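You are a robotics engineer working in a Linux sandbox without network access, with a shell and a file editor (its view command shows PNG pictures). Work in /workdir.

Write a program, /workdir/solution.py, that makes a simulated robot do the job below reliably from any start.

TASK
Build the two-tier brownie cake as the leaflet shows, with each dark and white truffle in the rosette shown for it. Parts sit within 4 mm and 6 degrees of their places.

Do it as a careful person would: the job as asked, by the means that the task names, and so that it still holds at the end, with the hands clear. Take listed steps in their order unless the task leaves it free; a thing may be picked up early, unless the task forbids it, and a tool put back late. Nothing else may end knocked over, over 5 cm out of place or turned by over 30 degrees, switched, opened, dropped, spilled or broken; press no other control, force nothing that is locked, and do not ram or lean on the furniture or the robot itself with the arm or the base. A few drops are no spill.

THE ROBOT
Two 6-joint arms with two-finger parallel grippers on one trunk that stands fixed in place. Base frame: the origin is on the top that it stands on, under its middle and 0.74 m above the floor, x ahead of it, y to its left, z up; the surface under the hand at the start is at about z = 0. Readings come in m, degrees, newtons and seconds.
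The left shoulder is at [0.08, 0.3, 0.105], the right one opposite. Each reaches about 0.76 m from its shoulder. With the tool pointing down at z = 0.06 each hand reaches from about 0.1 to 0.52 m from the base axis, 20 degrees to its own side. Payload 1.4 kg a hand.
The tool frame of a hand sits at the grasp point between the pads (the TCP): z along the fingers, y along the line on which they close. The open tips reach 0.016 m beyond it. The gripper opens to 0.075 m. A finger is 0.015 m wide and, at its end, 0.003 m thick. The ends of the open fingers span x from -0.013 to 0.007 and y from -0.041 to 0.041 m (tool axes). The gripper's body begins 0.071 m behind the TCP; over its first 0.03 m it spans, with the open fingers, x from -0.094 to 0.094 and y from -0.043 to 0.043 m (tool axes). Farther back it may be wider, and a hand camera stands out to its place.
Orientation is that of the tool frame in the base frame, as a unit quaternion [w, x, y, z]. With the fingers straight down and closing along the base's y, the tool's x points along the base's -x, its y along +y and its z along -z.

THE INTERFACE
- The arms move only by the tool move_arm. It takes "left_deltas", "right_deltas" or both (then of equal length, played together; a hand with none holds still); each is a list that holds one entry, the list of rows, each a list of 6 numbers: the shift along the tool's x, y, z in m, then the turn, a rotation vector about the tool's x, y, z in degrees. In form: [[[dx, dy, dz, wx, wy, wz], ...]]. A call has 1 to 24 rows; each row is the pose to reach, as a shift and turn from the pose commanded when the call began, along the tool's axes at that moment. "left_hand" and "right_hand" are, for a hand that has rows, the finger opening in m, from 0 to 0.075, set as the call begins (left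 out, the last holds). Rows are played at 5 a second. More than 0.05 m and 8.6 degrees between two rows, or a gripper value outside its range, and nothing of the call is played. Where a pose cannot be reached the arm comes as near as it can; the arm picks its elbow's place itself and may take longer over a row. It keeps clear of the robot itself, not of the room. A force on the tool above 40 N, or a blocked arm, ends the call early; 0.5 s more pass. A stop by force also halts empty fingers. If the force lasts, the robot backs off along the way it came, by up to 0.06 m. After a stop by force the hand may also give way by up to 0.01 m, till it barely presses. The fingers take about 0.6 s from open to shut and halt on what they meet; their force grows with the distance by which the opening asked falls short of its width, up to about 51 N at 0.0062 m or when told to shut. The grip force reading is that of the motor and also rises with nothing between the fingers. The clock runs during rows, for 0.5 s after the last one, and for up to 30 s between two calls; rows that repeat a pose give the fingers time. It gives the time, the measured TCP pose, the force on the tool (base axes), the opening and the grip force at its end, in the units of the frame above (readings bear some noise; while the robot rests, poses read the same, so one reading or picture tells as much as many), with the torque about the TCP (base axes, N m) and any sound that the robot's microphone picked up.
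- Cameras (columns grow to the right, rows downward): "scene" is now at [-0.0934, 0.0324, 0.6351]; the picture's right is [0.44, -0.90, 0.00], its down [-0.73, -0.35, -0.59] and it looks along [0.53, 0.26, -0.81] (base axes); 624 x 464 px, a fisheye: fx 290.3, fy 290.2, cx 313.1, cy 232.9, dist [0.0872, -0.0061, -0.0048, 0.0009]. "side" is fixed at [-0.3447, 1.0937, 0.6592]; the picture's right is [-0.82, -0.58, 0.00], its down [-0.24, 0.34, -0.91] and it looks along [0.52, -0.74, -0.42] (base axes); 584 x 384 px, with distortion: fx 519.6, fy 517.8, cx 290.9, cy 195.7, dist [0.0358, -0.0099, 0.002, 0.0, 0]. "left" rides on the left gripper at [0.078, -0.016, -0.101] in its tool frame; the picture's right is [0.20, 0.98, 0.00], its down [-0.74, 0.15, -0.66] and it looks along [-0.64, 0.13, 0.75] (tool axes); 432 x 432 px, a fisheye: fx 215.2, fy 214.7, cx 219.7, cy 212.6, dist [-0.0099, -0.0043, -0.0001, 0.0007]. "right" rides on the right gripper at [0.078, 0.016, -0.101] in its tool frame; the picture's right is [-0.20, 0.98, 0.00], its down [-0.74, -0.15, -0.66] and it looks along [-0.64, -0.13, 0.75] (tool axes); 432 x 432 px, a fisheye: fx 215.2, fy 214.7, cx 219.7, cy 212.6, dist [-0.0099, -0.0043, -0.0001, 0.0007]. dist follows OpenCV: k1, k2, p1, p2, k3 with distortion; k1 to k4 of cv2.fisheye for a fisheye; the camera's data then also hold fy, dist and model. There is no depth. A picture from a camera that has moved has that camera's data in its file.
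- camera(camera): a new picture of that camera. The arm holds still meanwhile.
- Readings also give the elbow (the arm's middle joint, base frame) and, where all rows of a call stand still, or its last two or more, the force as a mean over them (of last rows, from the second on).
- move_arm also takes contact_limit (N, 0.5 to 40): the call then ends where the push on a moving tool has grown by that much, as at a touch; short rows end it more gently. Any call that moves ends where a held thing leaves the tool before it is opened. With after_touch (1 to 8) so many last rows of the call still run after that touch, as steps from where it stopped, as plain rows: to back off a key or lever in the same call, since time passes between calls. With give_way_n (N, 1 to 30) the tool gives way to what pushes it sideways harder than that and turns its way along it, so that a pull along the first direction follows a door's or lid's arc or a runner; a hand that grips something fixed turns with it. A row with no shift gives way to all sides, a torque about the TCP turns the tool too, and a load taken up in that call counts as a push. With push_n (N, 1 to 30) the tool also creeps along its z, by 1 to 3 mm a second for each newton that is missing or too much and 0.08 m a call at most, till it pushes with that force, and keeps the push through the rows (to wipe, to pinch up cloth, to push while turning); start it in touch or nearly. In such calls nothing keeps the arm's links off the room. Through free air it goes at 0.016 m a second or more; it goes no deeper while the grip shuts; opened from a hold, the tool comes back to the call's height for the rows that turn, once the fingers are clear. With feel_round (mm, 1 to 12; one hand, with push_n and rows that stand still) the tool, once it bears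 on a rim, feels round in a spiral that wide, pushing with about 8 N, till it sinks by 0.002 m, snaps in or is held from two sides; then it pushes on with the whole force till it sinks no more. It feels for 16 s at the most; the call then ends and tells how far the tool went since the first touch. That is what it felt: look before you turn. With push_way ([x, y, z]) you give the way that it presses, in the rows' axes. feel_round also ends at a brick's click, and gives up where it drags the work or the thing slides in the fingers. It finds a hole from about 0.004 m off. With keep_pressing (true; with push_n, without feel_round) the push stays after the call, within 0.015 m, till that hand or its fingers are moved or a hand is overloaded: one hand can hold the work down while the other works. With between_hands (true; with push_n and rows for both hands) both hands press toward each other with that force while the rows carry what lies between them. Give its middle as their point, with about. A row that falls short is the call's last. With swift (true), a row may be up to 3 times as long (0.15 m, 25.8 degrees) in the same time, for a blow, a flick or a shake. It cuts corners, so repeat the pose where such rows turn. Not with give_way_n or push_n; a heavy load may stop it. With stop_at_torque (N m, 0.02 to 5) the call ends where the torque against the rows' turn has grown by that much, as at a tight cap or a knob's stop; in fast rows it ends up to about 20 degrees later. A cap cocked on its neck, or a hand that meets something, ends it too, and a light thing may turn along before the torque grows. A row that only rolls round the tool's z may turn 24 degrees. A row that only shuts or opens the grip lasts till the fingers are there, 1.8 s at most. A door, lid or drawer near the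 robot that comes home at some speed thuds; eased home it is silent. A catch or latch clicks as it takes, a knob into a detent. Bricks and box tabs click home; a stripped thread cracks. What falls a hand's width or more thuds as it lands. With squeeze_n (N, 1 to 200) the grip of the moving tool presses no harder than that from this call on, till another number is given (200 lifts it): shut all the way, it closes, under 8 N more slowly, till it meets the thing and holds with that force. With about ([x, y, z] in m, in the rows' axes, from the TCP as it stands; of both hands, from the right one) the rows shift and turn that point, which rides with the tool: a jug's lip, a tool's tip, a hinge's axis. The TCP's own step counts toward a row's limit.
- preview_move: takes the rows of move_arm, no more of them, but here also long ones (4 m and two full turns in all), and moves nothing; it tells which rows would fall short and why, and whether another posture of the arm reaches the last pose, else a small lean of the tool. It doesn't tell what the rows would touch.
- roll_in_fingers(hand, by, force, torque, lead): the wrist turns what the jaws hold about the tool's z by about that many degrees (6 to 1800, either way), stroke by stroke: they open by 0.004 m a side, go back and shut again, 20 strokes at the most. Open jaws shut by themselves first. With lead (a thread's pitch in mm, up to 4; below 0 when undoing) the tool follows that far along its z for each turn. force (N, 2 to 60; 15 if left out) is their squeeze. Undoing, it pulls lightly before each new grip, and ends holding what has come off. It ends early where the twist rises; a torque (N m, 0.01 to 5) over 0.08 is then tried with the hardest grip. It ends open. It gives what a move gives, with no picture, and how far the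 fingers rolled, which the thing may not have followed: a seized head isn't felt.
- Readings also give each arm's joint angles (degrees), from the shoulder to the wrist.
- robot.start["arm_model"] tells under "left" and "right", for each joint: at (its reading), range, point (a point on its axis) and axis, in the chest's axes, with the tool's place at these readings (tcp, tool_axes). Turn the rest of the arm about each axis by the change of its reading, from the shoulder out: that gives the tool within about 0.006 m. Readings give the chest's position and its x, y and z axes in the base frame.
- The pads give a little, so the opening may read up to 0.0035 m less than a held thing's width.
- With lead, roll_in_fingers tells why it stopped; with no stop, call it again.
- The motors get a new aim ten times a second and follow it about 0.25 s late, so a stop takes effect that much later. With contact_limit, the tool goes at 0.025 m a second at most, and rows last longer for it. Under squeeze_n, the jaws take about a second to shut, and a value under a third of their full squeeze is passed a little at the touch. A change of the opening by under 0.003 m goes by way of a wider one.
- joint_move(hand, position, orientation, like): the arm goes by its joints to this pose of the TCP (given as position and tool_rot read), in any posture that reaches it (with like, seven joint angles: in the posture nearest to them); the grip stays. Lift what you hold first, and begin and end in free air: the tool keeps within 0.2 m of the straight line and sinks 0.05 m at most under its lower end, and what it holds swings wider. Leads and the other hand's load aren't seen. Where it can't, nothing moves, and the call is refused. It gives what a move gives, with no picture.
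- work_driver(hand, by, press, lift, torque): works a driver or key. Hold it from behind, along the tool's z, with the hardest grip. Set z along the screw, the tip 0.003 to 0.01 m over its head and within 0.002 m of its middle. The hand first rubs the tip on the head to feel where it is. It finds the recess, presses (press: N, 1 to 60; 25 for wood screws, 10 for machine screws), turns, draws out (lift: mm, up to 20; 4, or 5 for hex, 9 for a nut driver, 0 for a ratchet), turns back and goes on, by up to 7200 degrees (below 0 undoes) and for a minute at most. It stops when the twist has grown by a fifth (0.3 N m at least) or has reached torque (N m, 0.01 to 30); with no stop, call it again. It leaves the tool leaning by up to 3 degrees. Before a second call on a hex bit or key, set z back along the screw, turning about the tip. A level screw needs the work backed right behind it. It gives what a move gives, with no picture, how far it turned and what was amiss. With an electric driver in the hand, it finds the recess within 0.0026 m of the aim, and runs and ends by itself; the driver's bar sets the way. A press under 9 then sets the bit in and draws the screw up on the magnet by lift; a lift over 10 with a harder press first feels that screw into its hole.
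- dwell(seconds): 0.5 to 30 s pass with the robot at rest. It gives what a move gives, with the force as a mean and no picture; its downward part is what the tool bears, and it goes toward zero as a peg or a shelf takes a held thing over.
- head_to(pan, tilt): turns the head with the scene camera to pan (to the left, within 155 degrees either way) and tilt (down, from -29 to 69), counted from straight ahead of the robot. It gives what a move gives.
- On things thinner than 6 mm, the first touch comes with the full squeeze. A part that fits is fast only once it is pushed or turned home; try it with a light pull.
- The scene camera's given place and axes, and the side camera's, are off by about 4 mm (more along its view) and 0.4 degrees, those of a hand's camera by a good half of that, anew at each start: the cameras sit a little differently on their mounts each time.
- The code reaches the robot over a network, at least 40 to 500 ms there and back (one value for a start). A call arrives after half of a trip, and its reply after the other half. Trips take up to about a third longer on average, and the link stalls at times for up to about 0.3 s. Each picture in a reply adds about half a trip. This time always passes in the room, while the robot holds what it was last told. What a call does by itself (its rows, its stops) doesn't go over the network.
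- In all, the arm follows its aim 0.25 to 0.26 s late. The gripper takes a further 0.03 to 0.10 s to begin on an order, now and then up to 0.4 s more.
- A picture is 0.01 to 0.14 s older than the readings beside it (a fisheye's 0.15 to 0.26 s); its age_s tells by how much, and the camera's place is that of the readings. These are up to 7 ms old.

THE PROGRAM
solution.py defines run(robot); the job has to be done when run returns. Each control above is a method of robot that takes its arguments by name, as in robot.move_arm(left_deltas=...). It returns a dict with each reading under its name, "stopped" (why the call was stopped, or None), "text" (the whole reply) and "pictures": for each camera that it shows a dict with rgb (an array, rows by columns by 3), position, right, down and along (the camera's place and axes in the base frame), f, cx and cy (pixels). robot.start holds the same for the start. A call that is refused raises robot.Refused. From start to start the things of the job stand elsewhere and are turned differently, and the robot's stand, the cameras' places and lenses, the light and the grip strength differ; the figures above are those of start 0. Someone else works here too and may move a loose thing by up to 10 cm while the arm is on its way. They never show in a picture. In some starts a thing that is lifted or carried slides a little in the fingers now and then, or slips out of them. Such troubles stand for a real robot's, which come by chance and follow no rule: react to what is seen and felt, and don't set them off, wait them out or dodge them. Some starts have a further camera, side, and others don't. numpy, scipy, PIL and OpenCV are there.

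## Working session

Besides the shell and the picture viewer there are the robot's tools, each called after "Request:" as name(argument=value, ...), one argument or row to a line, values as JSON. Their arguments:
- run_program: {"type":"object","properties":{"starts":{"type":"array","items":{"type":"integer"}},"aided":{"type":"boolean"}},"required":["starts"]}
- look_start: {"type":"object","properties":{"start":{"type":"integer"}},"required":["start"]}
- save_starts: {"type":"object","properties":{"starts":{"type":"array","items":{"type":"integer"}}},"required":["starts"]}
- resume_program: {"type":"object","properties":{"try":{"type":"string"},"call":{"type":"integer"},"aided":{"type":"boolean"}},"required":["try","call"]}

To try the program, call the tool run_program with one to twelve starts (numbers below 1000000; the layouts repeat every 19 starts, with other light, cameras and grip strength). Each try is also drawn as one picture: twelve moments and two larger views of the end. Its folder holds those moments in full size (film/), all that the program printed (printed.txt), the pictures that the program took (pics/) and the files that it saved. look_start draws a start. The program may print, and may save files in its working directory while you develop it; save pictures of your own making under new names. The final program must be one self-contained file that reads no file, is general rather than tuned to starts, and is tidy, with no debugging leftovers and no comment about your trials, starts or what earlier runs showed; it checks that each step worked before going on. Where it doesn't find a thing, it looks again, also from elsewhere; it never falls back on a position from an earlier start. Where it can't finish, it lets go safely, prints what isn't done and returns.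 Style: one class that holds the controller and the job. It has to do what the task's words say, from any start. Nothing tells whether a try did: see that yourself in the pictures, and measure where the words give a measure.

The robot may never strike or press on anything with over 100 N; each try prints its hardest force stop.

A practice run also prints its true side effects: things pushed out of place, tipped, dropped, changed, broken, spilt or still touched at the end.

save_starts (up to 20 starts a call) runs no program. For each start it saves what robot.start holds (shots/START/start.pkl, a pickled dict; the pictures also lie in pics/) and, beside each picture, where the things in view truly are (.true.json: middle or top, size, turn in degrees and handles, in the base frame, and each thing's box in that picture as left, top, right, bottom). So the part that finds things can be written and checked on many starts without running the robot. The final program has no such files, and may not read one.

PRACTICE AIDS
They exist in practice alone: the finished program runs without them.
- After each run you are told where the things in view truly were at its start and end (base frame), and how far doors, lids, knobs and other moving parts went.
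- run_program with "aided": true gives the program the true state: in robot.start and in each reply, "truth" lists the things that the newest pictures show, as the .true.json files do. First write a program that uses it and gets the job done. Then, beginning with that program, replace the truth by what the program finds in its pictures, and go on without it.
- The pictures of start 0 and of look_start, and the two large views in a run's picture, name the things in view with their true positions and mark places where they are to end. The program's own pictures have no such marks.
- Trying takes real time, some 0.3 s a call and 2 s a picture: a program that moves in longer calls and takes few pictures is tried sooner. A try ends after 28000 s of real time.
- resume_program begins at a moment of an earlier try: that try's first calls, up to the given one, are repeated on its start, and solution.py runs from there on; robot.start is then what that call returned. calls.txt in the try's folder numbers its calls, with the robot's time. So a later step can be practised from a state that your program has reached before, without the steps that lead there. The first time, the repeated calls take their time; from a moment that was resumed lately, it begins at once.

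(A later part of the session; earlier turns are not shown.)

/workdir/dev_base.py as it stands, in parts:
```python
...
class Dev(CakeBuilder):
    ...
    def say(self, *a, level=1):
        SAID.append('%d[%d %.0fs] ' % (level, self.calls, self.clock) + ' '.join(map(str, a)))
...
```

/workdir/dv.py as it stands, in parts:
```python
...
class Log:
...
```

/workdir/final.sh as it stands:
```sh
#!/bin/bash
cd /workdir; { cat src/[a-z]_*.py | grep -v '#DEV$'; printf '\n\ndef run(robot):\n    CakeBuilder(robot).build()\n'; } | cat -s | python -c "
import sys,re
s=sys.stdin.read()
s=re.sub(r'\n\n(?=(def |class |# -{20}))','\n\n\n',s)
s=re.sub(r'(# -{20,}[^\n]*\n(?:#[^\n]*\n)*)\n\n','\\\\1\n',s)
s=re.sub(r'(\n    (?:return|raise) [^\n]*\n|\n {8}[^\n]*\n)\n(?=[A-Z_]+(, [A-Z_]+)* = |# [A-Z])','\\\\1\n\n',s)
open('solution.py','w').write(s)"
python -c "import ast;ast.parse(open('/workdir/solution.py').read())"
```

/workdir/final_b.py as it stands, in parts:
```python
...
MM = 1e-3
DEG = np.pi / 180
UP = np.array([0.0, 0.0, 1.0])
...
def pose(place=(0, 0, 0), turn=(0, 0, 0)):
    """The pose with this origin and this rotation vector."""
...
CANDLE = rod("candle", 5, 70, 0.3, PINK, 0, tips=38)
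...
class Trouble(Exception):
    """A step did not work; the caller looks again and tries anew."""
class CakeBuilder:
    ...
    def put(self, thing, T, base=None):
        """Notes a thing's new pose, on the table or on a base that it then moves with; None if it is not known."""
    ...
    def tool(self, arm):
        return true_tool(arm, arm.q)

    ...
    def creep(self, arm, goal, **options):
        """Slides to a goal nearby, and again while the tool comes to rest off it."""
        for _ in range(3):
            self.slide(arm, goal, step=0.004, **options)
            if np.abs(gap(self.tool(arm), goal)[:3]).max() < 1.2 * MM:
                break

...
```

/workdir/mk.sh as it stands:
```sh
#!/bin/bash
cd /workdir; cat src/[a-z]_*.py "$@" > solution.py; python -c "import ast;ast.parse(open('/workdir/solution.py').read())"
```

View /workdir/runs/034_start138/film.png

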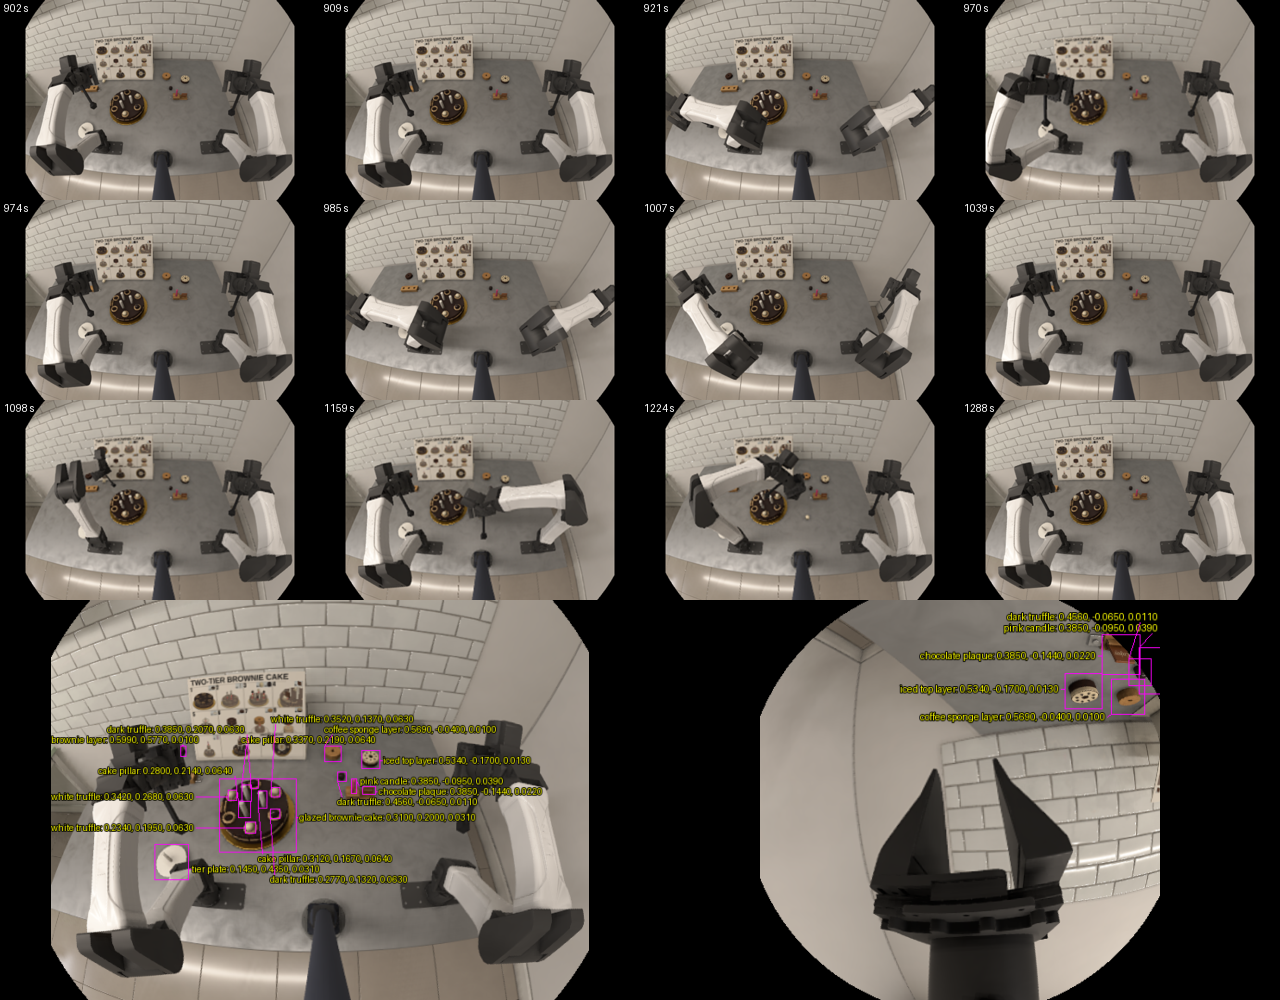

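```bash
cd /workdir && cat > x13.py <<'E'
_Dev = Dev
class Dev(_Dev):
    leaned = False; forced = False
    def let_go(self, arm, T, base=None):
        if arm.held.kind is CANDLE and not self.leaned:
            self.leaned = True
            foot = (self.tool(arm) @ arm.grip)[:3, 3] + 9 * MM * UP
            a = np.random.default_rng(self.calls).uniform(0, 6.28)
            goal = pose(foot, 6 * DEG * np.array([np.cos(a), np.sin(a), 0])) @ pose(-foot) @ self.tool(arm)
            self.say('LEAN', round(a / DEG))
            self.creep(arm, goal, free=False)
        return super().let_go(arm, T, base)
    def inspect(self, arm, thing, site, spin):
        first = thing.kind is CANDLE and not self.forced
        self.forced = self.forced or first
        super().inspect(arm, thing, site, spin)
        if first:
            self.say('FORCED REDO')
            self.put(thing, thing.T, thing.base)
            raise Trouble('forced')
E
./mk.sh dev_base.py x13.py
```

```text
(no output)
```

Request:
run_program(
  starts=[147,140,143,137],
  aided=true,
)

```text
start 147: the program ran to its end; ended at 1115 s after 537 calls; force stops 0; side effects: none; picture: runs/035_start147/film.png
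truly, at the start (base frame, m): glazed brownie cake middle [0.261, 0.144, 0.031], turned -77.0 degrees; cake pillar middle [0.46, 0.46, 0.052], turned -90.0 degrees; cake pillar middle [0.46, 0.415, 0.052], turned -90.0 degrees; cake pillar middle [0.46, 0.37, 0.052], turned -90.0 degrees; tier plate middle [0.268, 0.411, 0.031], turned 99.0 degrees; brownie layer middle [0.55, 0.398, 0.01], turned 89.0 degrees; coffee sponge layer middle [0.267, -0.082, 0.01], turned 78.0 degrees; iced top layer middle [0.489, -0.019, 0.013], turned -158.0 degrees; pink candle middle [0.385, -0.195, 0.039], turned -90.0 degrees; chocolate plaque middle [0.385, -0.244, 0.022], turned -90.0 degrees; dark truffle middle [0.335, -0.185, 0.011], turned -93.0 degrees; white truffle middle [0.273, -0.179, 0.011], turned 32.0 degrees; dark truffle middle [0.286, -0.301, 0.011], turned -77.0 degrees; white truffle middle [0.541, -0.204, 0.011], turned -66.0 degrees; dark truffle middle [0.464, -0.148, 0.011], turned -145.0 degrees; white truffle middle [0.448, 0.142, 0.011], turned 7.0 degrees
truly, at the end (base frame, m): glazed brownie cake middle [0.261, 0.144, 0.031], turned -77.0 degrees; cake pillar middle [0.293, 0.151, 0.064], turned 178.0 degrees; cake pillar middle [0.239, 0.168, 0.064], turned 178.0 degrees; cake pillar middle [0.251, 0.112, 0.064], turned -151.0 degrees; tier plate middle [0.261, 0.144, 0.133], turned 42.0 degrees; brownie layer middle [0.26, 0.144, 0.126], turned 42.0 degrees; coffee sponge layer middle [0.26, 0.144, 0.146], turned 106.0 degrees; iced top layer middle [0.262, 0.143, 0.169], turned -160.0 degrees; pink candle middle [0.262, 0.143, 0.199], turned -64.0 degrees; chocolate plaque middle [0.177, 0.125, 0.07], turned -78.0 degrees; dark truffle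 middle [0.206, 0.093, 0.063], turned -32.0 degrees; white truffle middle [0.317, 0.195, 0.063], turned 75.0 degrees; dark truffle middle [0.334, 0.122, 0.063], turned -4.0 degrees; white truffle middle [0.189, 0.167, 0.063], turned -1.0 degrees; dark truffle middle [0.245, 0.217, 0.063], turned -105.0 degrees; white truffle middle [0.277, 0.07, 0.063], turned -11.0 degrees
The dark truffle did not go down; lifting it to try again.
The dark truffle did not go down; lifting it to try again.
Looking again, as the white truffle is not where it was.
Looking again, as the candle is not seen in its place.
1[537 1115s] cpu 43 troubles 2

start 140: the program ran to its end; ended at 1030 s after 499 calls; force stops 0; side effects: none; picture: runs/035_start140/film.png
truly, at the start (base frame, m): glazed brownie cake middle [0.323, 0.192, 0.031], turned -88.0 degrees; cake pillar middle [0.46, 0.56, 0.052], turned -90.0 degrees; cake pillar middle [0.46, 0.515, 0.052], turned -90.0 degrees; cake pillar middle [0.46, 0.47, 0.052], turned -90.0 degrees; tier plate middle [0.34, 0.481, 0.031], turned 12.0 degrees; brownie layer middle [0.369, 0.63, 0.01], turned 156.0 degrees; coffee sponge layer middle [0.183, -0.144, 0.01], turned -89.0 degrees; iced top layer middle [0.505, 0.234, 0.013], turned 142.0 degrees; pink candle middle [0.385, -0.095, 0.039], turned -90.0 degrees; chocolate plaque middle [0.385, -0.144, 0.022], turned -90.0 degrees; dark truffle middle [0.266, 0.022, 0.011], turned 72.0 degrees; white truffle middle [0.335, 0.015, 0.011], turned 111.0 degrees; dark truffle middle [0.257, -0.151, 0.011], turned 45.0 degrees; white truffle middle [0.435, 0.026, 0.011], turned -28.0 degrees; dark truffle middle [0.481, -0.126, 0.011], turned 140.0 degrees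; white truffle middle [0.524, 0.39, 0.011], turned 168.0 degrees
truly, at the end (base frame, m): glazed brownie cake middle [0.323, 0.192, 0.031], turned -88.0 degrees; cake pillar middle [0.307, 0.162, 0.064], turned -132.0 degrees; cake pillar middle [0.305, 0.22, 0.064], turned -162.0 degrees; cake pillar middle [0.356, 0.193, 0.064], turned -162.0 degrees; tier plate middle [0.323, 0.192, 0.133], turned -89.0 degrees; brownie layer middle [0.322, 0.192, 0.126], turned 82.0 degrees; coffee sponge layer middle [0.322, 0.192, 0.146], turned -45.0 degrees; iced top layer middle [0.323, 0.191, 0.169], turned 142.0 degrees; pink candle middle [0.323, 0.191, 0.199], turned -70.0 degrees; chocolate plaque middle [0.237, 0.19, 0.07], turned -88.0 degrees; dark truffle middle [0.39, 0.156, 0.063], turned 104.0 degrees; white truffle middle [0.325, 0.116, 0.063], turned 129.0 degrees; dark truffle middle [0.32, 0.267, 0.063], turned 153.0 degrees; white truffle middle [0.387, 0.231, 0.063], turned 22.0 degrees; dark truffle middle [0.258, 0.151, 0.063], turned 155.0 degrees; white truffle middle [0.256, 0.227, 0.063], turned 141.0 degrees
Looking again, as forced.
1[499 1030s] cpu 40 troubles 1

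start 143: the program ran to its end; ended at 1112 s after 553 calls; force stops 0; side effects: none; picture: runs/035_start143/film.png
truly, at the start (base frame, m): glazed brownie cake middle [0.323, 0.147, 0.031], turned -86.0 degrees; cake pillar middle [0.46, 0.46, 0.052], turned -90.0 degrees; cake pillar middle [0.46, 0.415, 0.052], turned -90.0 degrees; cake pillar middle [0.46, 0.37, 0.052], turned -90.0 degrees; tier plate middle [0.193, 0.367, 0.031], turned -25.0 degrees; brownie layer middle [0.348, 0.374, 0.01], turned 82.0 degrees; coffee sponge layer middle [0.478, -0.086, 0.01], turned 97.0 degrees; iced top layer middle [0.18, -0.132, 0.013], turned 153.0 degrees; pink candle middle [0.385, -0.195, 0.039], turned -90.0 degrees; chocolate plaque middle [0.385, -0.244, 0.022], turned -90.0 degrees; dark truffle middle [0.514, -0.151, 0.011], turned -4.0 degrees; white truffle middle [0.454, -0.307, 0.011], turned -13.0 degrees; dark truffle middle [0.3, -0.15, 0.011], turned 124.0 degrees; white truffle middle [0.23, -0.245, 0.011], turned -74.0 degrees; dark truffle middle [0.33, -0.082, 0.011], turned 105.0 degrees; white truffle middle [0.323, -0.272, 0.011], turned -153.0 degrees
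truly, at the end (base frame, m): glazed brownie cake middle [0.323, 0.147, 0.031], turned -86.0 degrees; cake pillar middle [0.356, 0.15, 0.064], turned -176.0 degrees; cake pillar middle [0.304, 0.175, 0.064], turned -176.0 degrees; cake pillar middle [0.309, 0.118, 0.064], turned -147.0 degrees; tier plate middle [0.324, 0.147, 0.133], turned -86.0 degrees; brownie layer middle [0.323, 0.147, 0.126], turned 41.0 degrees; coffee sponge layer middle [0.324, 0.147, 0.146], turned 118.0 degrees; iced top layer middle [0.324, 0.147, 0.169], turned -157.0 degrees; pink candle middle [0.325, 0.146, 0.199], turned -55.0 degrees; chocolate plaque middle [0.237, 0.14, 0.07], turned -86.0 degrees; dark truffle middle [0.26, 0.105, 0.063], turned 16.0 degrees; white truffle middle [0.386, 0.191, 0.063], turned 36.0 degrees; dark truffle middle [0.318, 0.223, 0.063], turned 159.0 degrees; white truffle middle [0.254, 0.18, 0.063], turned 8.0 degrees; dark truffle middle [0.391, 0.115, 0.063], turned 139.0 degrees; white truffle middle [0.33, 0.072, 0.063], turned -103.0 degrees
Looking again, as the white truffle is not where it was.
Looking again, as forced.
Looking again, as the candle is not seen in its place.
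1[553 1112s] cpu 45 troubles 3

start 137: the program ran to its end; ended at 1121 s after 560 calls; force stops 0; side effects: none; picture: runs/035_start137/film.png
truly, at the start (base frame, m): glazed brownie cake middle [0.319, 0.147, 0.031], turned -93.0 degrees; cake pillar middle [0.46, 0.46, 0.052], turned -90.0 degrees; cake pillar middle [0.46, 0.415, 0.052], turned -90.0 degrees; cake pillar middle [0.46, 0.37, 0.052], turned -90.0 degrees; tier plate middle [0.342, 0.45, 0.031], turned -178.0 degrees; brownie layer middle [0.148, 0.52, 0.01], turned 149.0 degrees; coffee sponge layer middle [0.273, -0.33, 0.01], turned -164.0 degrees; iced top layer middle [0.395, -0.07, 0.013], turned 164.0 degrees; pink candle middle [0.385, -0.195, 0.039], turned -90.0 degrees; chocolate plaque middle [0.385, -0.244, 0.022], turned -90.0 degrees; dark truffle middle [0.145, 0.109, 0.011], turned 144.0 degrees; white truffle middle [0.117, -0.016, 0.011], turned 24.0 degrees; dark truffle middle [0.224, -0.096, 0.011], turned -129.0 degrees; white truffle middle [0.201, -0.222, 0.011], turned 25.0 degrees; dark truffle middle [0.508, -0.013, 0.011], turned 89.0 degrees; white truffle middle [0.282, -0.112, 0.011], turned -59.0 degrees
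truly, at the end (base frame, m): glazed brownie cake middle [0.319, 0.147, 0.031], turned -93.0 degrees; cake pillar middle [0.352, 0.146, 0.064], turned -170.0 degrees; cake pillar middle [0.304, 0.177, 0.064], turned 176.0 degrees; cake pillar middle [0.301, 0.119, 0.064], turned -137.0 degrees; tier plate middle [0.32, 0.147, 0.133], turned 147.0 degrees; brownie layer middle [0.319, 0.148, 0.126], turned 57.0 degrees; coffee sponge layer middle [0.32, 0.147, 0.146], turned -48.0 degrees; iced top layer middle [0.32, 0.147, 0.169], turned 162.0 degrees; pink candle middle [0.32, 0.147, 0.199], turned -61.0 degrees; chocolate plaque middle [0.232, 0.15, 0.07], turned -93.0 degrees; dark truffle middle [0.382, 0.107, 0.063], turned 165.0 degrees; white truffle middle [0.315, 0.072, 0.063], turned 22.0 degrees; dark truffle middle [0.321, 0.223, 0.063], turned -55.0 degrees; white truffle middle [0.255, 0.189, 0.063], turned 144.0 degrees; dark truffle middle [0.252, 0.113, 0.063], turned 132.0 degrees; white truffle middle [0.387, 0.181, 0.063], turned 14.0 degrees
Looking again, as the tier plate is not where it was.
The tier plate has slid in the fingers; allowing for that.
Looking again, as the right arm stopped: stopped in row 12 (right hand): the held thing left the tool; the commanded pose is now the measured one.
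Looking again, as the right arm stopped: stopped in row 6 (right hand): the held thing left the tool; the commanded pose is now the measured one.
Looking again, as forced.
1[560 1120s] cpu 44 troubles 4
```

```bash
cd /workdir && for s in 147 140 143 137; do echo "--- $s"; ./sd 35 $s 1 | awk '/=== candle/{f=1} f'; done; echo; ./sd 35 137 1 | awk '/=== tier plate/{f=1} /=== candle/{f=0} f'
```

```text
--- 147
[468] === candle left pitch 40 cost 4.4
[492] seat [0.9 -0.8 0.6]
[492] LEAN 212
[499] CHECK candle [-0.8 -0.1 -0.9 -2.9 -1 0] s0.99 h0.69 True TRUE [-0 1 -1] tilt 7 yaw -63.0
[502] CHECK candle [-1.8 0.3 -0.7 -3.7 -2.2 0] s1.00 h0.66 True TRUE [-1 1 1] tilt 7 yaw -63.0
[504] CHECK candle [-1.7 0.5 -0.7 -3.5 -2.1 0] s0.98 h0.66 True TRUE [-1 1 1] tilt 7 yaw -63.0
[504] TROUBLE the candle is not seen in its place
[509] === candle left pitch 32 cost 2.2
[530] seat [2.4 -2.3 0.4]
[535] CHECK candle [0.2 -0.4 -0.1 0.2 -0.2 0] s1.00 h0.68 True TRUE [2 -3 0] tilt 0 yaw -64.0
[537] cpu 43
--- 140
[443] === candle left pitch 32 cost 2.6
[463] seat [1.4 -0.8 0.4]
[463] LEAN 328
[469] CHECK candle [0.5 0.6 0.2 0.1 -0.7 0] s0.99 h0.69 True TRUE [-1 4 0] tilt 0 yaw -73.0
[469] FORCED REDO
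[469] TROUBLE forced
[474] === candle left pitch 32 cost 1.8
[492] seat [3.5 -1.3 -0.3]
[497] CHECK candle [0.4 0.2 -0 0.2 -0.1 0] s1.00 h0.69 True TRUE [-2 4 -0] tilt 0 yaw -70.0
[499] cpu 40
--- 143
[453] === candle left pitch 40 cost 4.4
[476] seat [1.1 -0.1 -0.4]
[476] LEAN 14
[484] CHECK candle [0.1 0.6 -0.4 -0 0 -0.1] s0.92 h0.69 True TRUE [0 -2 -0] tilt 0 yaw -56.0
[484] FORCED REDO
[484] TROUBLE forced
[489] === candle left pitch 32 cost 1.5
[513] seat [2.4 -1.6 -0.3]
[518] CHECK candle [1.5 -0.2 0.7 0.3 1.8 -0] s1.00 h0.70 True TRUE [3 -2 0] tilt 5 yaw -56.0
[521] CHECK candle [1.6 -0.6 0.5 0.1 2.8 -0] s1.00 h0.70 True TRUE [3 -2 1] tilt 5 yaw -56.0
[523] CHECK candle [1.3 -0.8 0.5 -0.2 3 0] s1.00 h0.68 True TRUE [3 -2 1] tilt 5 yaw -56.0
[523] TROUBLE the candle is not seen in its place
[528] === candle left pitch 32 cost 1.5
[546] seat [2.1 -1.3 -0.5]
[551] CHECK candle [0.1 -0.4 -0.1 0.1 0.3 0] s1.00 h0.69 True TRUE [1 -2 0] tilt 0 yaw -55.0
[553] cpu 45
--- 137
[500] === candle left pitch 40 cost 4.9
[523] seat [1 -0.3 1.7]
[523] LEAN 3
[529] CHECK candle [0.5 0.5 -0.2 0.4 0.2 0] s0.97 h0.69 True TRUE [-4 -5 -0] tilt 0 yaw -62.0
[529] FORCED REDO
[529] TROUBLE forced
[534] === candle left pitch 32 cost 1.9
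[553] seat [2.1 -0.8 0.1]
[558] CHECK candle [0.1 0.1 -0.2 -0 -0.4 -0] s1.00 h0.69 True TRUE [-6 -5 -0] tilt 0 yaw -61.0
[560] cpu 44

[332] === tier plate left pitch 16 cost 1.3
[335] GONE tier plate [347.6 456.1 0]
[335] TROUBLE the tier plate is not where it was
[340] === tier plate left pitch 16 cost 0.7
[356] sockets [-0.8 4.2 -6.7 0 -0.2 -57.4] s0.96 h1.00 yaw -130.4 TRUE [-6 -7 2] tilt 28 yaw 113.0
[360] SLID 4.158433735406419
[367] seat [1.5 -1.2 1.8]
[372] CHECK tier plate [-0.3 -0.3 2.4 0.2 0.5 -2.5] s0.88 h1.00 True TRUE [-4 -5 0] tilt 0 yaw 148.0
[372] === brownie layer left pitch 24 cost 2.6
[399] seat [1.7 -1.3 -2.1]
[404] CHECK brownie layer [0.5 -0.1 -1 -0.2 -0.3 0.5] s0.85 h0.64 True TRUE [-4 -5 -1] tilt 0 yaw 57.0
[404] === coffee sponge layer right pitch 40 cost 7.9
[416] NOTE stopped in row 12 (right hand): the held thing left the tool; the commanded pose is now the measured one []
[416] TROUBLE the right arm stopped: stopped in row 12 (right hand): the held thing left the tool; the commanded pose is now the measured one
[426] === coffee sponge layer right pitch 40 cost 7.8
[436] NOTE stopped in row 6 (right hand): the held thing left the tool; the commanded pose is now the measured one []
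[436] TROUBLE the right arm stopped: stopped in row 6 (right hand): the held thing left the tool; the commanded pose is now the measured one
[443] === coffee sponge layer right pitch 40 cost 8.2
[461] wiggle 24.59947654604533
[467] seat [2.5 2.3 -1.1]
[472] CHECK coffee sponge layer [0.7 0.9 -0.6 0.1 -0.8 0.4] s0.82 h0.72 True TRUE [-5 -7 -1] tilt 0 yaw -48.0
[472] === iced top layer left pitch 24 cost 3.7
[495] seat [2.2 -0.3 -0.3]
[500] CHECK iced top layer [2.5 -0.9 -0.9 0.2 -0.3 0.7] s0.81 h0.87 True TRUE [-2 -6 -2] tilt 0 yaw 162.0
```

```bash
cd /workdir && W=200 ./sd 35 137 3 404 467; cat vm.py | head -40; sed -n 1,60p dv2.py
```

```text
[404] see tier plate [-0.4 0.1 0.9 0.2 0.1 -2.7] s0.92 h0.68 chi -1
[404] CHECK brownie layer [0.5 -0.1 -1 -0.2 -0.3 0.5] s0.85 h0.64 True TRUE [-4 -5 -1] tilt 0 yaw 57.0
[404] === coffee sponge layer right pitch 40 cost 7.9
[408] see coffee sponge layer [0.1 0.1 -0.2 -0.1 0 -0.1] s0.90 h1.00 chi 1
[410] see coffee sponge layer [0.3 -0.1 -0.3 -0.1 0 0.1] s0.91 h1.00 chi 1
[412] at grasp [-0.1 -0.4 -0.4 -0.2 -0 0.3]
[416] NOTE stopped in row 12 (right hand): the held thing left the tool; the commanded pose is now the measured one []
[416] TROUBLE the right arm stopped: stopped in row 12 (right hand): the held thing left the tool; the commanded pose is now the measured one
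[424] found coffee sponge layer [283.2 -312.6 -0.7] m1.00 s0.92 h1.00
[426] === coffee sponge layer right pitch 40 cost 7.8
[429] see coffee sponge layer [0.3 0.3 -0.2 -0.1 0 -0.1] s0.91 h1.00 chi 1
[431] see coffee sponge layer [0.8 0.3 -0.5 -0 0 0.1] s0.95 h1.00 chi 3
[433] at grasp [0.5 0.7 -0.5 0.1 0.1 -0.1]
[436] NOTE stopped in row 6 (right hand): the held thing left the tool; the commanded pose is now the measured one []
[436] TROUBLE the right arm stopped: stopped in row 6 (right hand): the held thing left the tool; the commanded pose is now the measured one
[441] found coffee sponge layer [278.2 -305 -0.8] m0.95 s0.95 h1.00
[443] === coffee sponge layer right pitch 40 cost 8.2
[446] see coffee sponge layer [-0.1 -0.5 -0.6 0 -0 0.1] s0.93 h1.00 chi 2
[448] see coffee sponge layer [0.2 -1.2 -0.5 0 -0 -0.1] s0.93 h1.00 chi 3
[450] at grasp [0.5 0.2 0.2 0.1 -0.2 0.1]
[456] load [-1 -0.1 0.8 -0.5 0.6 0] s0.91 h0.88 w56.9 TRUE [-8 -6 -0] tilt 1 yaw -48.0
[456] load [-0.4 -0.2 0.6 -0.5 0.4 0.1] s0.91 h0.88 w56.9 TRUE [-8 -6 0] tilt 1 yaw -48.0
[456] see tier plate [1.1 -1 0.4 0.1 0.4 -1] s0.80 h0.70 chi -1
[458] load [-0 -0.3 0.5 -0.4 0.2 0] s0.90 h0.88 w56.9 TRUE [-5 -9 -0] tilt 1 yaw -50.0
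[458] load [-0.1 -0.3 0.5 -0.4 0.2 0] s0.89 h0.88 w56.9 TRUE [-5 -9 -0] tilt 1 yaw -50.0
[458] see tier plate [-0.8 0.1 0.9 -0.1 0.6 0.5] s0.89 h0.56 chi -1
[458] lu [-3.7 2.5 0 -0.5 0.6 1.7] h 2.6 [-0 0.3 0 0 -1.7 -1.3]
[459] lu [0 0.3 0 -0.7 0.1 -0] h 2.7 [0 0.3 0 0 0 0.1]
[460] sunk [-0.1 0 25.7]
[461] down [1.2 -1 24.6]
[461] wiggle 24.59947654604533
[463] down [1.6 0.3 20.3]
[464] down [1.5 -0.6 12.4]
[465] down [1.8 -0.6 4.9]
[466] down [2.4 1.6 -0.8]
[467] down [2.5 2.3 -1.1]
[467] seat [2.5 2.3 -1.1]
from dv2 import *
import sys
# vm.py run start id:kind ...
L=Log(int(sys.argv[1]),int(sys.argv[2])); ims=[]
for a in sys.argv[3:]:
    a=a.split(':'); i=int(a[0]); i=min(L.views,key=lambda j:abs(j-i))
    if len(a)==1: r=L.views[i]['rgb']; r=r[::-1,::-1] if L.views[i]['arm'] else r[40:464,100:524]; im=cv2.resize(r,(312,312),interpolation=cv2.INTER_AREA); cv2.putText(im,str(i),(2,12),0,.42,(255,255,0),1); ims.append(im); continue
    ms=[m for m in L.matches if m['views'][0][0]==i and m['kind'].startswith(a[1])]; ms=ms if len(a)>2 and a[2]=='*' else [ms[int(a[2]) if len(a)>2 and a[2] else -1]]
    for m in ms: ims.append(over(L.mv(m)[0],KINDS[m['kind']],m['T'],m['bodies'],312,text='%d %s s%.2f h%.2f'%(i,m['kind'][:7],m['score'],m['share']),margin=m['margin'],pad=float(a[3]) if len(a)>3 else 1.4,gamma=.85))
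save('m',grid(ims,min(6,len(ims))))
from dv import *
class Refused(Exception): pass
class Off(CakeBuilder):
    level=1
    def say(s,*a,level=1):
        if level<=s.level: print(*a)
    def call(s,control,**k): return dict(pictures=s.pics)
def off(st):
    s=tl.load(st); b=Off(Record(start=s,Refused=Refused)); b.pics=s['pictures']; return b
def truths(st):
    TT={}
    for c in('scene','side','left','right'):
        try: TT.update({(t['name'],tuple(t['centre'])):t for t in tl.truth(st,c)})
        except Exception: pass
    return list(TT.values())
def draw(b,v,k=1.5):
    im=cv2.resize(v.rgb,None,fx=k,fy=k,interpolation=cv2.INTER_CUBIC); m=cv2.resize(v.blind,im.shape[1::-1],interpolation=0)>0; im[m]=im[m]*[.8,.8,1]
    for t in b.things:
        if t.T is not None:
            for p in outline(v,t.kind,t.T,b.bodies(t),1.5*MM).pixels: cv2.circle(im,tuple(((p*k+(k-1)/2)*16).astype(int).tolist()),10,(0,255,0),-1,cv2.LINE_AA,4)
    return im
def report(b,TT):
    o=''
    for t in b.things:
        if t.T is None: o+=' -'+t.kind.name[:5]*(t.base is None); continue
        C=[x for x in TT if NAMES.get(x['name']) is t.kind]
        if C:
            x=min(C,key=lambda x:np.linalg.norm(x['centre'][:2]-t.T[:2,3])); e=np.linalg.norm(x['centre'][:2]-t.T[:2,3])*1e3; y=wrapped(x['yaw']-heading(t.T[:3,0]))*(t.kind in(CAKE,PLAQUE))
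            o+=' %d'%e if e<22 and abs(y)<5 else ' BAD-%s(%d,%d)'%(t.kind.name[:5],e,y)
    return o
def logged(b,L,i):
    d=L.views[i]; c=L.calls[i-1]
    for a,x in zip(b.arms,c['arms']): a.q=x['q']; a.errors=x['errors']; a.width=[k['reply'][a.name+'_grip_width'] for k in L.calls[:i] if a.name+'_grip_width' in k['reply']][-1]
    G=d['T'] if d['arm'] else d['source']; name=d['arm'] or 'scene'
    b.pics={name:dict(rgb=d['rgb'],f=d['focus'][0],fy=d['focus'][1],cx=d['centre'][0],cy=d['centre'][1],dist=list(d['bend'][3::-1]),position=G[:3,3],right=G[:3,0],down=G[:3,1],along=G[:3,2])}
    if not d['arm']: return b.look()
    a=b.arms[d['arm']=='right']; a.mount=d['mount']; keep=b.locate; b.locate=lambda *x:None; a.q=d['source']; v=b.look(a); b.locate=keep; return v
def filled(st):
    b=off(st); TT=truths(st%19)+truths(st%19+19); C=np.array([t['centre'] for t in TT if t['name']=='pink candle'][0])*[1,1,0]
    b.the(HOLDER).T=pose(C); b.the(RACK).T=pose(C+[.075,.61,0]); b.the(LEAFLET).T=upright(C+[.165,.345,0],0)
    for s in (st%19,st%19+19):
        o=off(s); o.review(o.look())
        if o.the(LEAFLET).T is not None: b.the(LEAFLET).T=o.the(LEAFLET).T
    for t in TT:
        k=NAMES.get(t['name']); T=upright(np.array(t['centre'])*[1,1,0],t['yaw'])
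        if k and not any(x.kind is k and x.T is not None and np.linalg.norm(x.T[:3,3]-T[:3,3])<.01 for x in b.things):
            f=[x for x in b.things if x.kind is k and x.T is None and x.base is None]
            if f: f[0].T=T
    b.settle()
    for a in b.arms: a.calibrated=True; a.q=PARKED.copy()
    return b
def restored(L,st,i):
    "builder with the state of the log at call i"
    b=off(st%19); c=L.calls[i-1]; d=L.views[max(j for j in L.views if j<=i)]
    for t,x in zip(b.things,d['things']): t.T=x[1]; t.base=None; t.site=STEPS[0] if x[4] else None
    for a,x in zip(b.arms,c['arms']):
        a.q=x['q']; a.errors=x['errors']; a.calibrated=True; a.width=[k['reply'][a.name+'_grip_width'] for k in L.calls[:i] if a.name+'_grip_width' in k['reply']][-1]
        if x['held']: a.held=b.the(KINDS[x['held']]); a.held.T=None; a.grip=a.taken=x['grip']
    return b
```

```bash
cd /workdir && python vm.py 35 137 408 410 419 429 431 446 448 >/dev/null; cat > t79.py <<'E'
from dv2 import *
L=Log(35,137)
for i in list(range(411,418))+list(range(432,438))+list(range(449,456)):
    c=L.calls[i-1]; r=c['reply']
    if 'right_position' in r: print(i,c['control'],np.round(np.array(r['right_position'])*1e3),'w',r['right_grip_width'],'F',r['right_grip_force'],'f',r['right_force'],'t',r.get('time_s'), len(c['args'].get('right_deltas',[[]])[0]), c['arms'][1]['q'].round())
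E
python t79.py; grep -l "left the tool\|slipped out" runs/*/printed.txt runs/*/said.txt 2>/dev/null
```

```text
411 move_arm [ 267. -332.   22.] w 0.0749 F 0.1 f [0.3, -0.2, 1.5] t 837.2 6 [-27. -16. 144.  43.  54. -71.]
412 move_arm [ 268. -331.   15.] w 0.0749 F 0.2 f [0.4, -0.5, 2.1] t 838.9 5 [-27. -15. 146.  40.  54. -71.]
413 move_arm [ 267. -332.   14.] w 0.0588 F 8.6 f [0.9, -1.9, -0.1] t 841.0 7 [-27. -15. 146.  40.  54. -71.]
414 move_arm [ 267. -332.   34.] w 0.0588 F 8.6 f [-0.6, -0.3, -2.0] t 842.8 5 [-27. -18. 142.  46.  54. -71.]
415 move_arm [ 266. -331.   58.] w 0.0588 F 8.5 f [0.6, 0.7, -2.6] t 844.7 6 [-27. -20. 138.  52.  54. -71.]
416 move_arm [ 300. -315.   79.] w 0.042 F 0.1 f [2.7, -0.5, 0.9] t 847.8 24 [-16. -14. 128.  53.  58. -62.]
417 move_arm [ 300. -316.   79.] w 0.0239 F 0.1 f [2.7, -0.5, 0.8] t 848.9 0 [-17. -14. 128.  53.  58. -63.]
432 move_arm [ 275. -322.   23.] w 0.0752 F 0.0 f [-0.1, -0.7, 1.5] t 872.7 7 [-23. -17. 145.  40.  54. -67.]
433 move_arm [ 275. -322.   14.] w 0.0752 F 0.0 f [-1.1, -1.7, 1.1] t 874.6 6 [-23. -15. 146.  37.  55. -66.]
434 move_arm [ 275. -322.   14.] w 0.0588 F 7.9 f [-0.8, 0.7, -0.8] t 876.7 7 [-23. -15. 146.  37.  55. -66.]
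435 move_arm [ 276. -322.   35.] w 0.0588 F 8.2 f [-0.4, -1.1, -3.4] t 878.2 4 [-23. -18. 143.  43.  55. -66.]
436 move_arm [ 277. -323.   61.] w 0.0402 F 0.1 f [0.3, 0.1, 0.1] t 880.7 6 [-23. -20. 138.  49.  55. -66.]
437 move_arm [ 277. -323.   61.] w 0.0253 F 0.1 f [0.7, 0.5, -0.8] t 881.8 0 [-23. -20. 138.  49.  55. -66.]
449 move_arm [ 271. -313.   28.] w 0.0748 F 0.1 f [0.3, 1.0, 2.0] t 902.7 7 [ 18. -16. 144.  45. 131.  74.]
450 move_arm [ 271. -313.   19.] w 0.0748 F 0.1 f [-0.2, 0.3, 1.8] t 904.6 6 [ 18. -15. 145.  42. 131.  74.]
451 move_arm [ 271. -312.   19.] w 0.0569 F 6.5 f [2.3, 0.6, -0.8] t 906.7 7 [ 18. -15. 145.  42. 131.  74.]
452 move_arm [ 272. -312.   39.] w 0.0569 F 6.9 f [0.1, -1.0, -3.6] t 908.5 5 [ 18. -17. 142.  47. 131.  74.]
453 move_arm [ 273. -313.   65.] w 0.0569 F 6.5 f [-0.4, -0.3, -2.8] t 910.4 6 [ 18. -19. 137.  53. 131.  74.]
454 move_arm [324.   7. 249.] w 0.0569 F 7.0 f [-1.9, -3.2, -3.1] t 916.0 24 [ 51.   3.  81.  53. 100.  16.]
455 move_arm [314. 136. 212.] w 0.0569 F 6.7 f [-3.6, -6.9, -5.7] t 920.9 21 [60. 31. 51. 60. 92.  1.]
runs/027_start106/printed.txt
runs/027_start111/printed.txt
runs/031_start138/printed.txt
runs/031_start146/printed.txt
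runs/035_start137/printed.txt
runs/017_start57/said.txt
runs/021_start102/said.txt
runs/027_start106/said.txt
runs/027_start111/said.txt
runs/035_start137/said.txt
```

View /workdir/v/m.png

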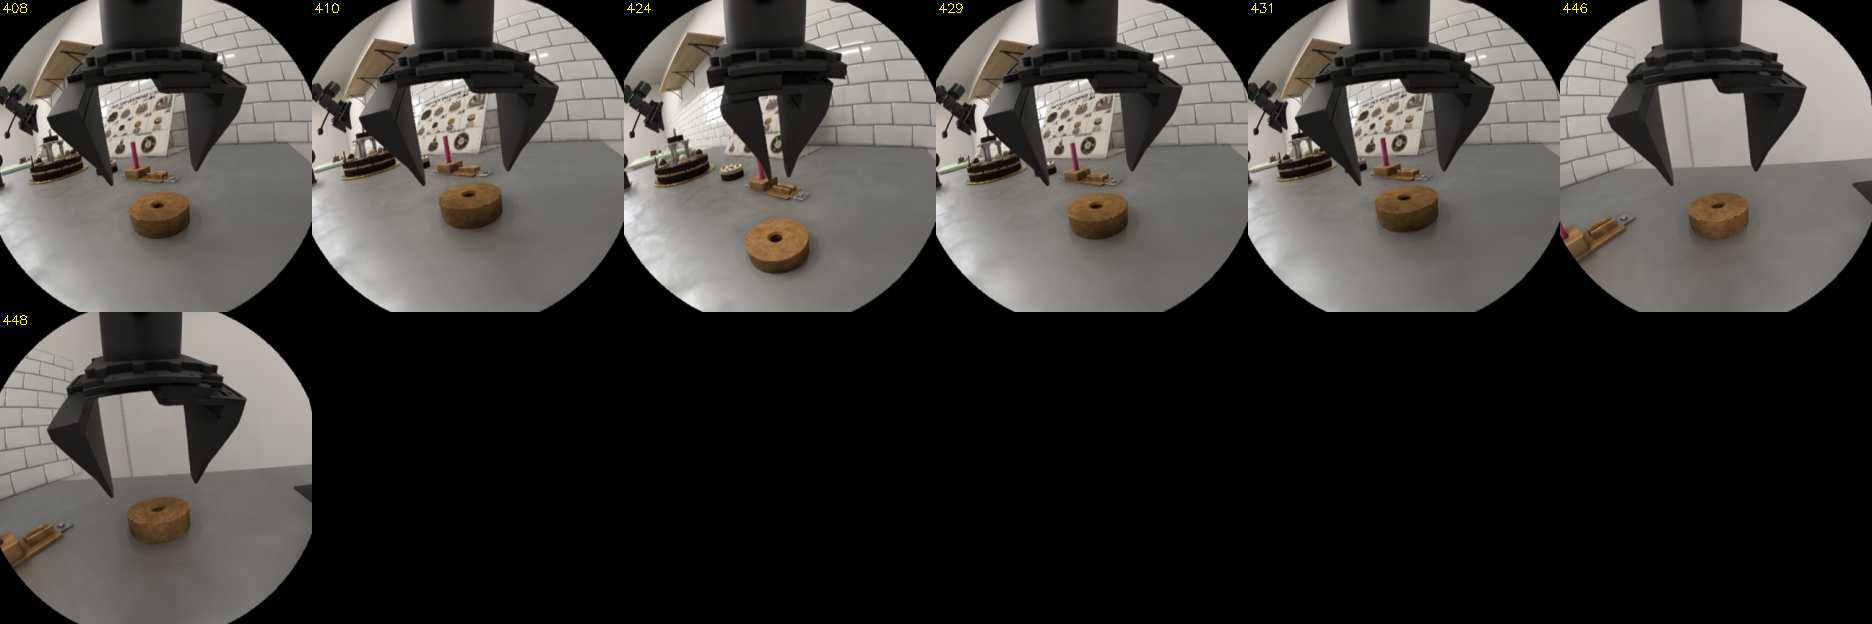

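```bash
cd /workdir && ./final.sh && cp solution.py final_c.py && rm -rf src_v9 && cp -r src src_v9 && wc solution.py && awk 'length>120{print FILENAME": "FNR": "length}' solution.py; grep -n "DEV\|self.say\|self.tell\|open(\|pickle\|truth" solution.py; python -m pyflakes solution.py 2>&1 | head; sed -n 1,30p solution.py; cat chk.py
```

```text
 1733 11847 93030 solution.py
python3.13: No module named pyflakes
"""Builds the two-tier brownie cake with two soft arms, from pictures alone.

Lengths are in metres, joint angles, yaws and pitches in degrees, rotation vectors in radians.
A pose is a 4 x 4 matrix in the base frame; most helpers also take stacks of them.
"""
import re
from itertools import product
from types import SimpleNamespace as Record

import cv2
import numpy as np
from scipy.spatial import ConvexHull
from scipy.spatial.distance import cdist
from scipy.spatial.transform import Rotation

MM = 1e-3
DEG = np.pi / 180
UP = np.array([0.0, 0.0, 1.0])


# ------------------------------------------------------------------ poses

def unit(v):
    return v / np.maximum(np.linalg.norm(v, axis=-1, keepdims=True), 1e-12)


def pose(place=(0, 0, 0), turn=(0, 0, 0)):
    """The pose with this origin and this rotation vector."""
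    place, turn = np.broadcast_arrays(np.asarray(place, float), np.asarray(turn, float))
    T = np.zeros(place.shape[:-1] + (4, 4))
import sys,numpy as np
# line: start | cake x y yaw | 3 pillars x y | plate x y yaw | brownie coffee iced candle x y | plaque x y yaw | D W D W D W x y   (mm)
for l in sys.stdin:
    v=[float(x) for x in l.replace('|',' ').split()]
    if not v: continue
    st,c,yaw=int(v[0]),np.array(v[1:3]),v[3]; a=np.radians(yaw); R=np.array([[np.cos(a),-np.sin(a)],[np.sin(a),np.cos(a)]])
    loc=lambda p:(np.reshape(p,(-1,2))-c)@R; ring=lambda r,A:r*np.c_[np.cos(np.radians(A)),np.sin(np.radians(A))]
    near=lambda P,Q:np.linalg.norm(P[:,None]-Q,axis=2).min(0).max()
    tr=loc(v[24:36]); w=lambda x,m:(x+m/2)%m-m/2
    print(st,'pillar %.1f plate %.1f/%d deg'%(near(loc(v[4:10]),ring(32.9,[90,210,330])),np.linalg.norm(loc(v[10:12])),w(v[12]-yaw,120)),
      'layers+candle',np.linalg.norm(loc(v[13:21]),axis=1).round(1),'plaque %.1f/%d deg'%(np.linalg.norm(loc(v[21:23])-[0,-86.4]),w(v[23]-yaw,360)),
      'dark %.1f white %.1f'%(near(tr[::2],ring(75.8,[60,180,300])),near(tr[1::2],ring(75.8,[0,120,240]))))
```

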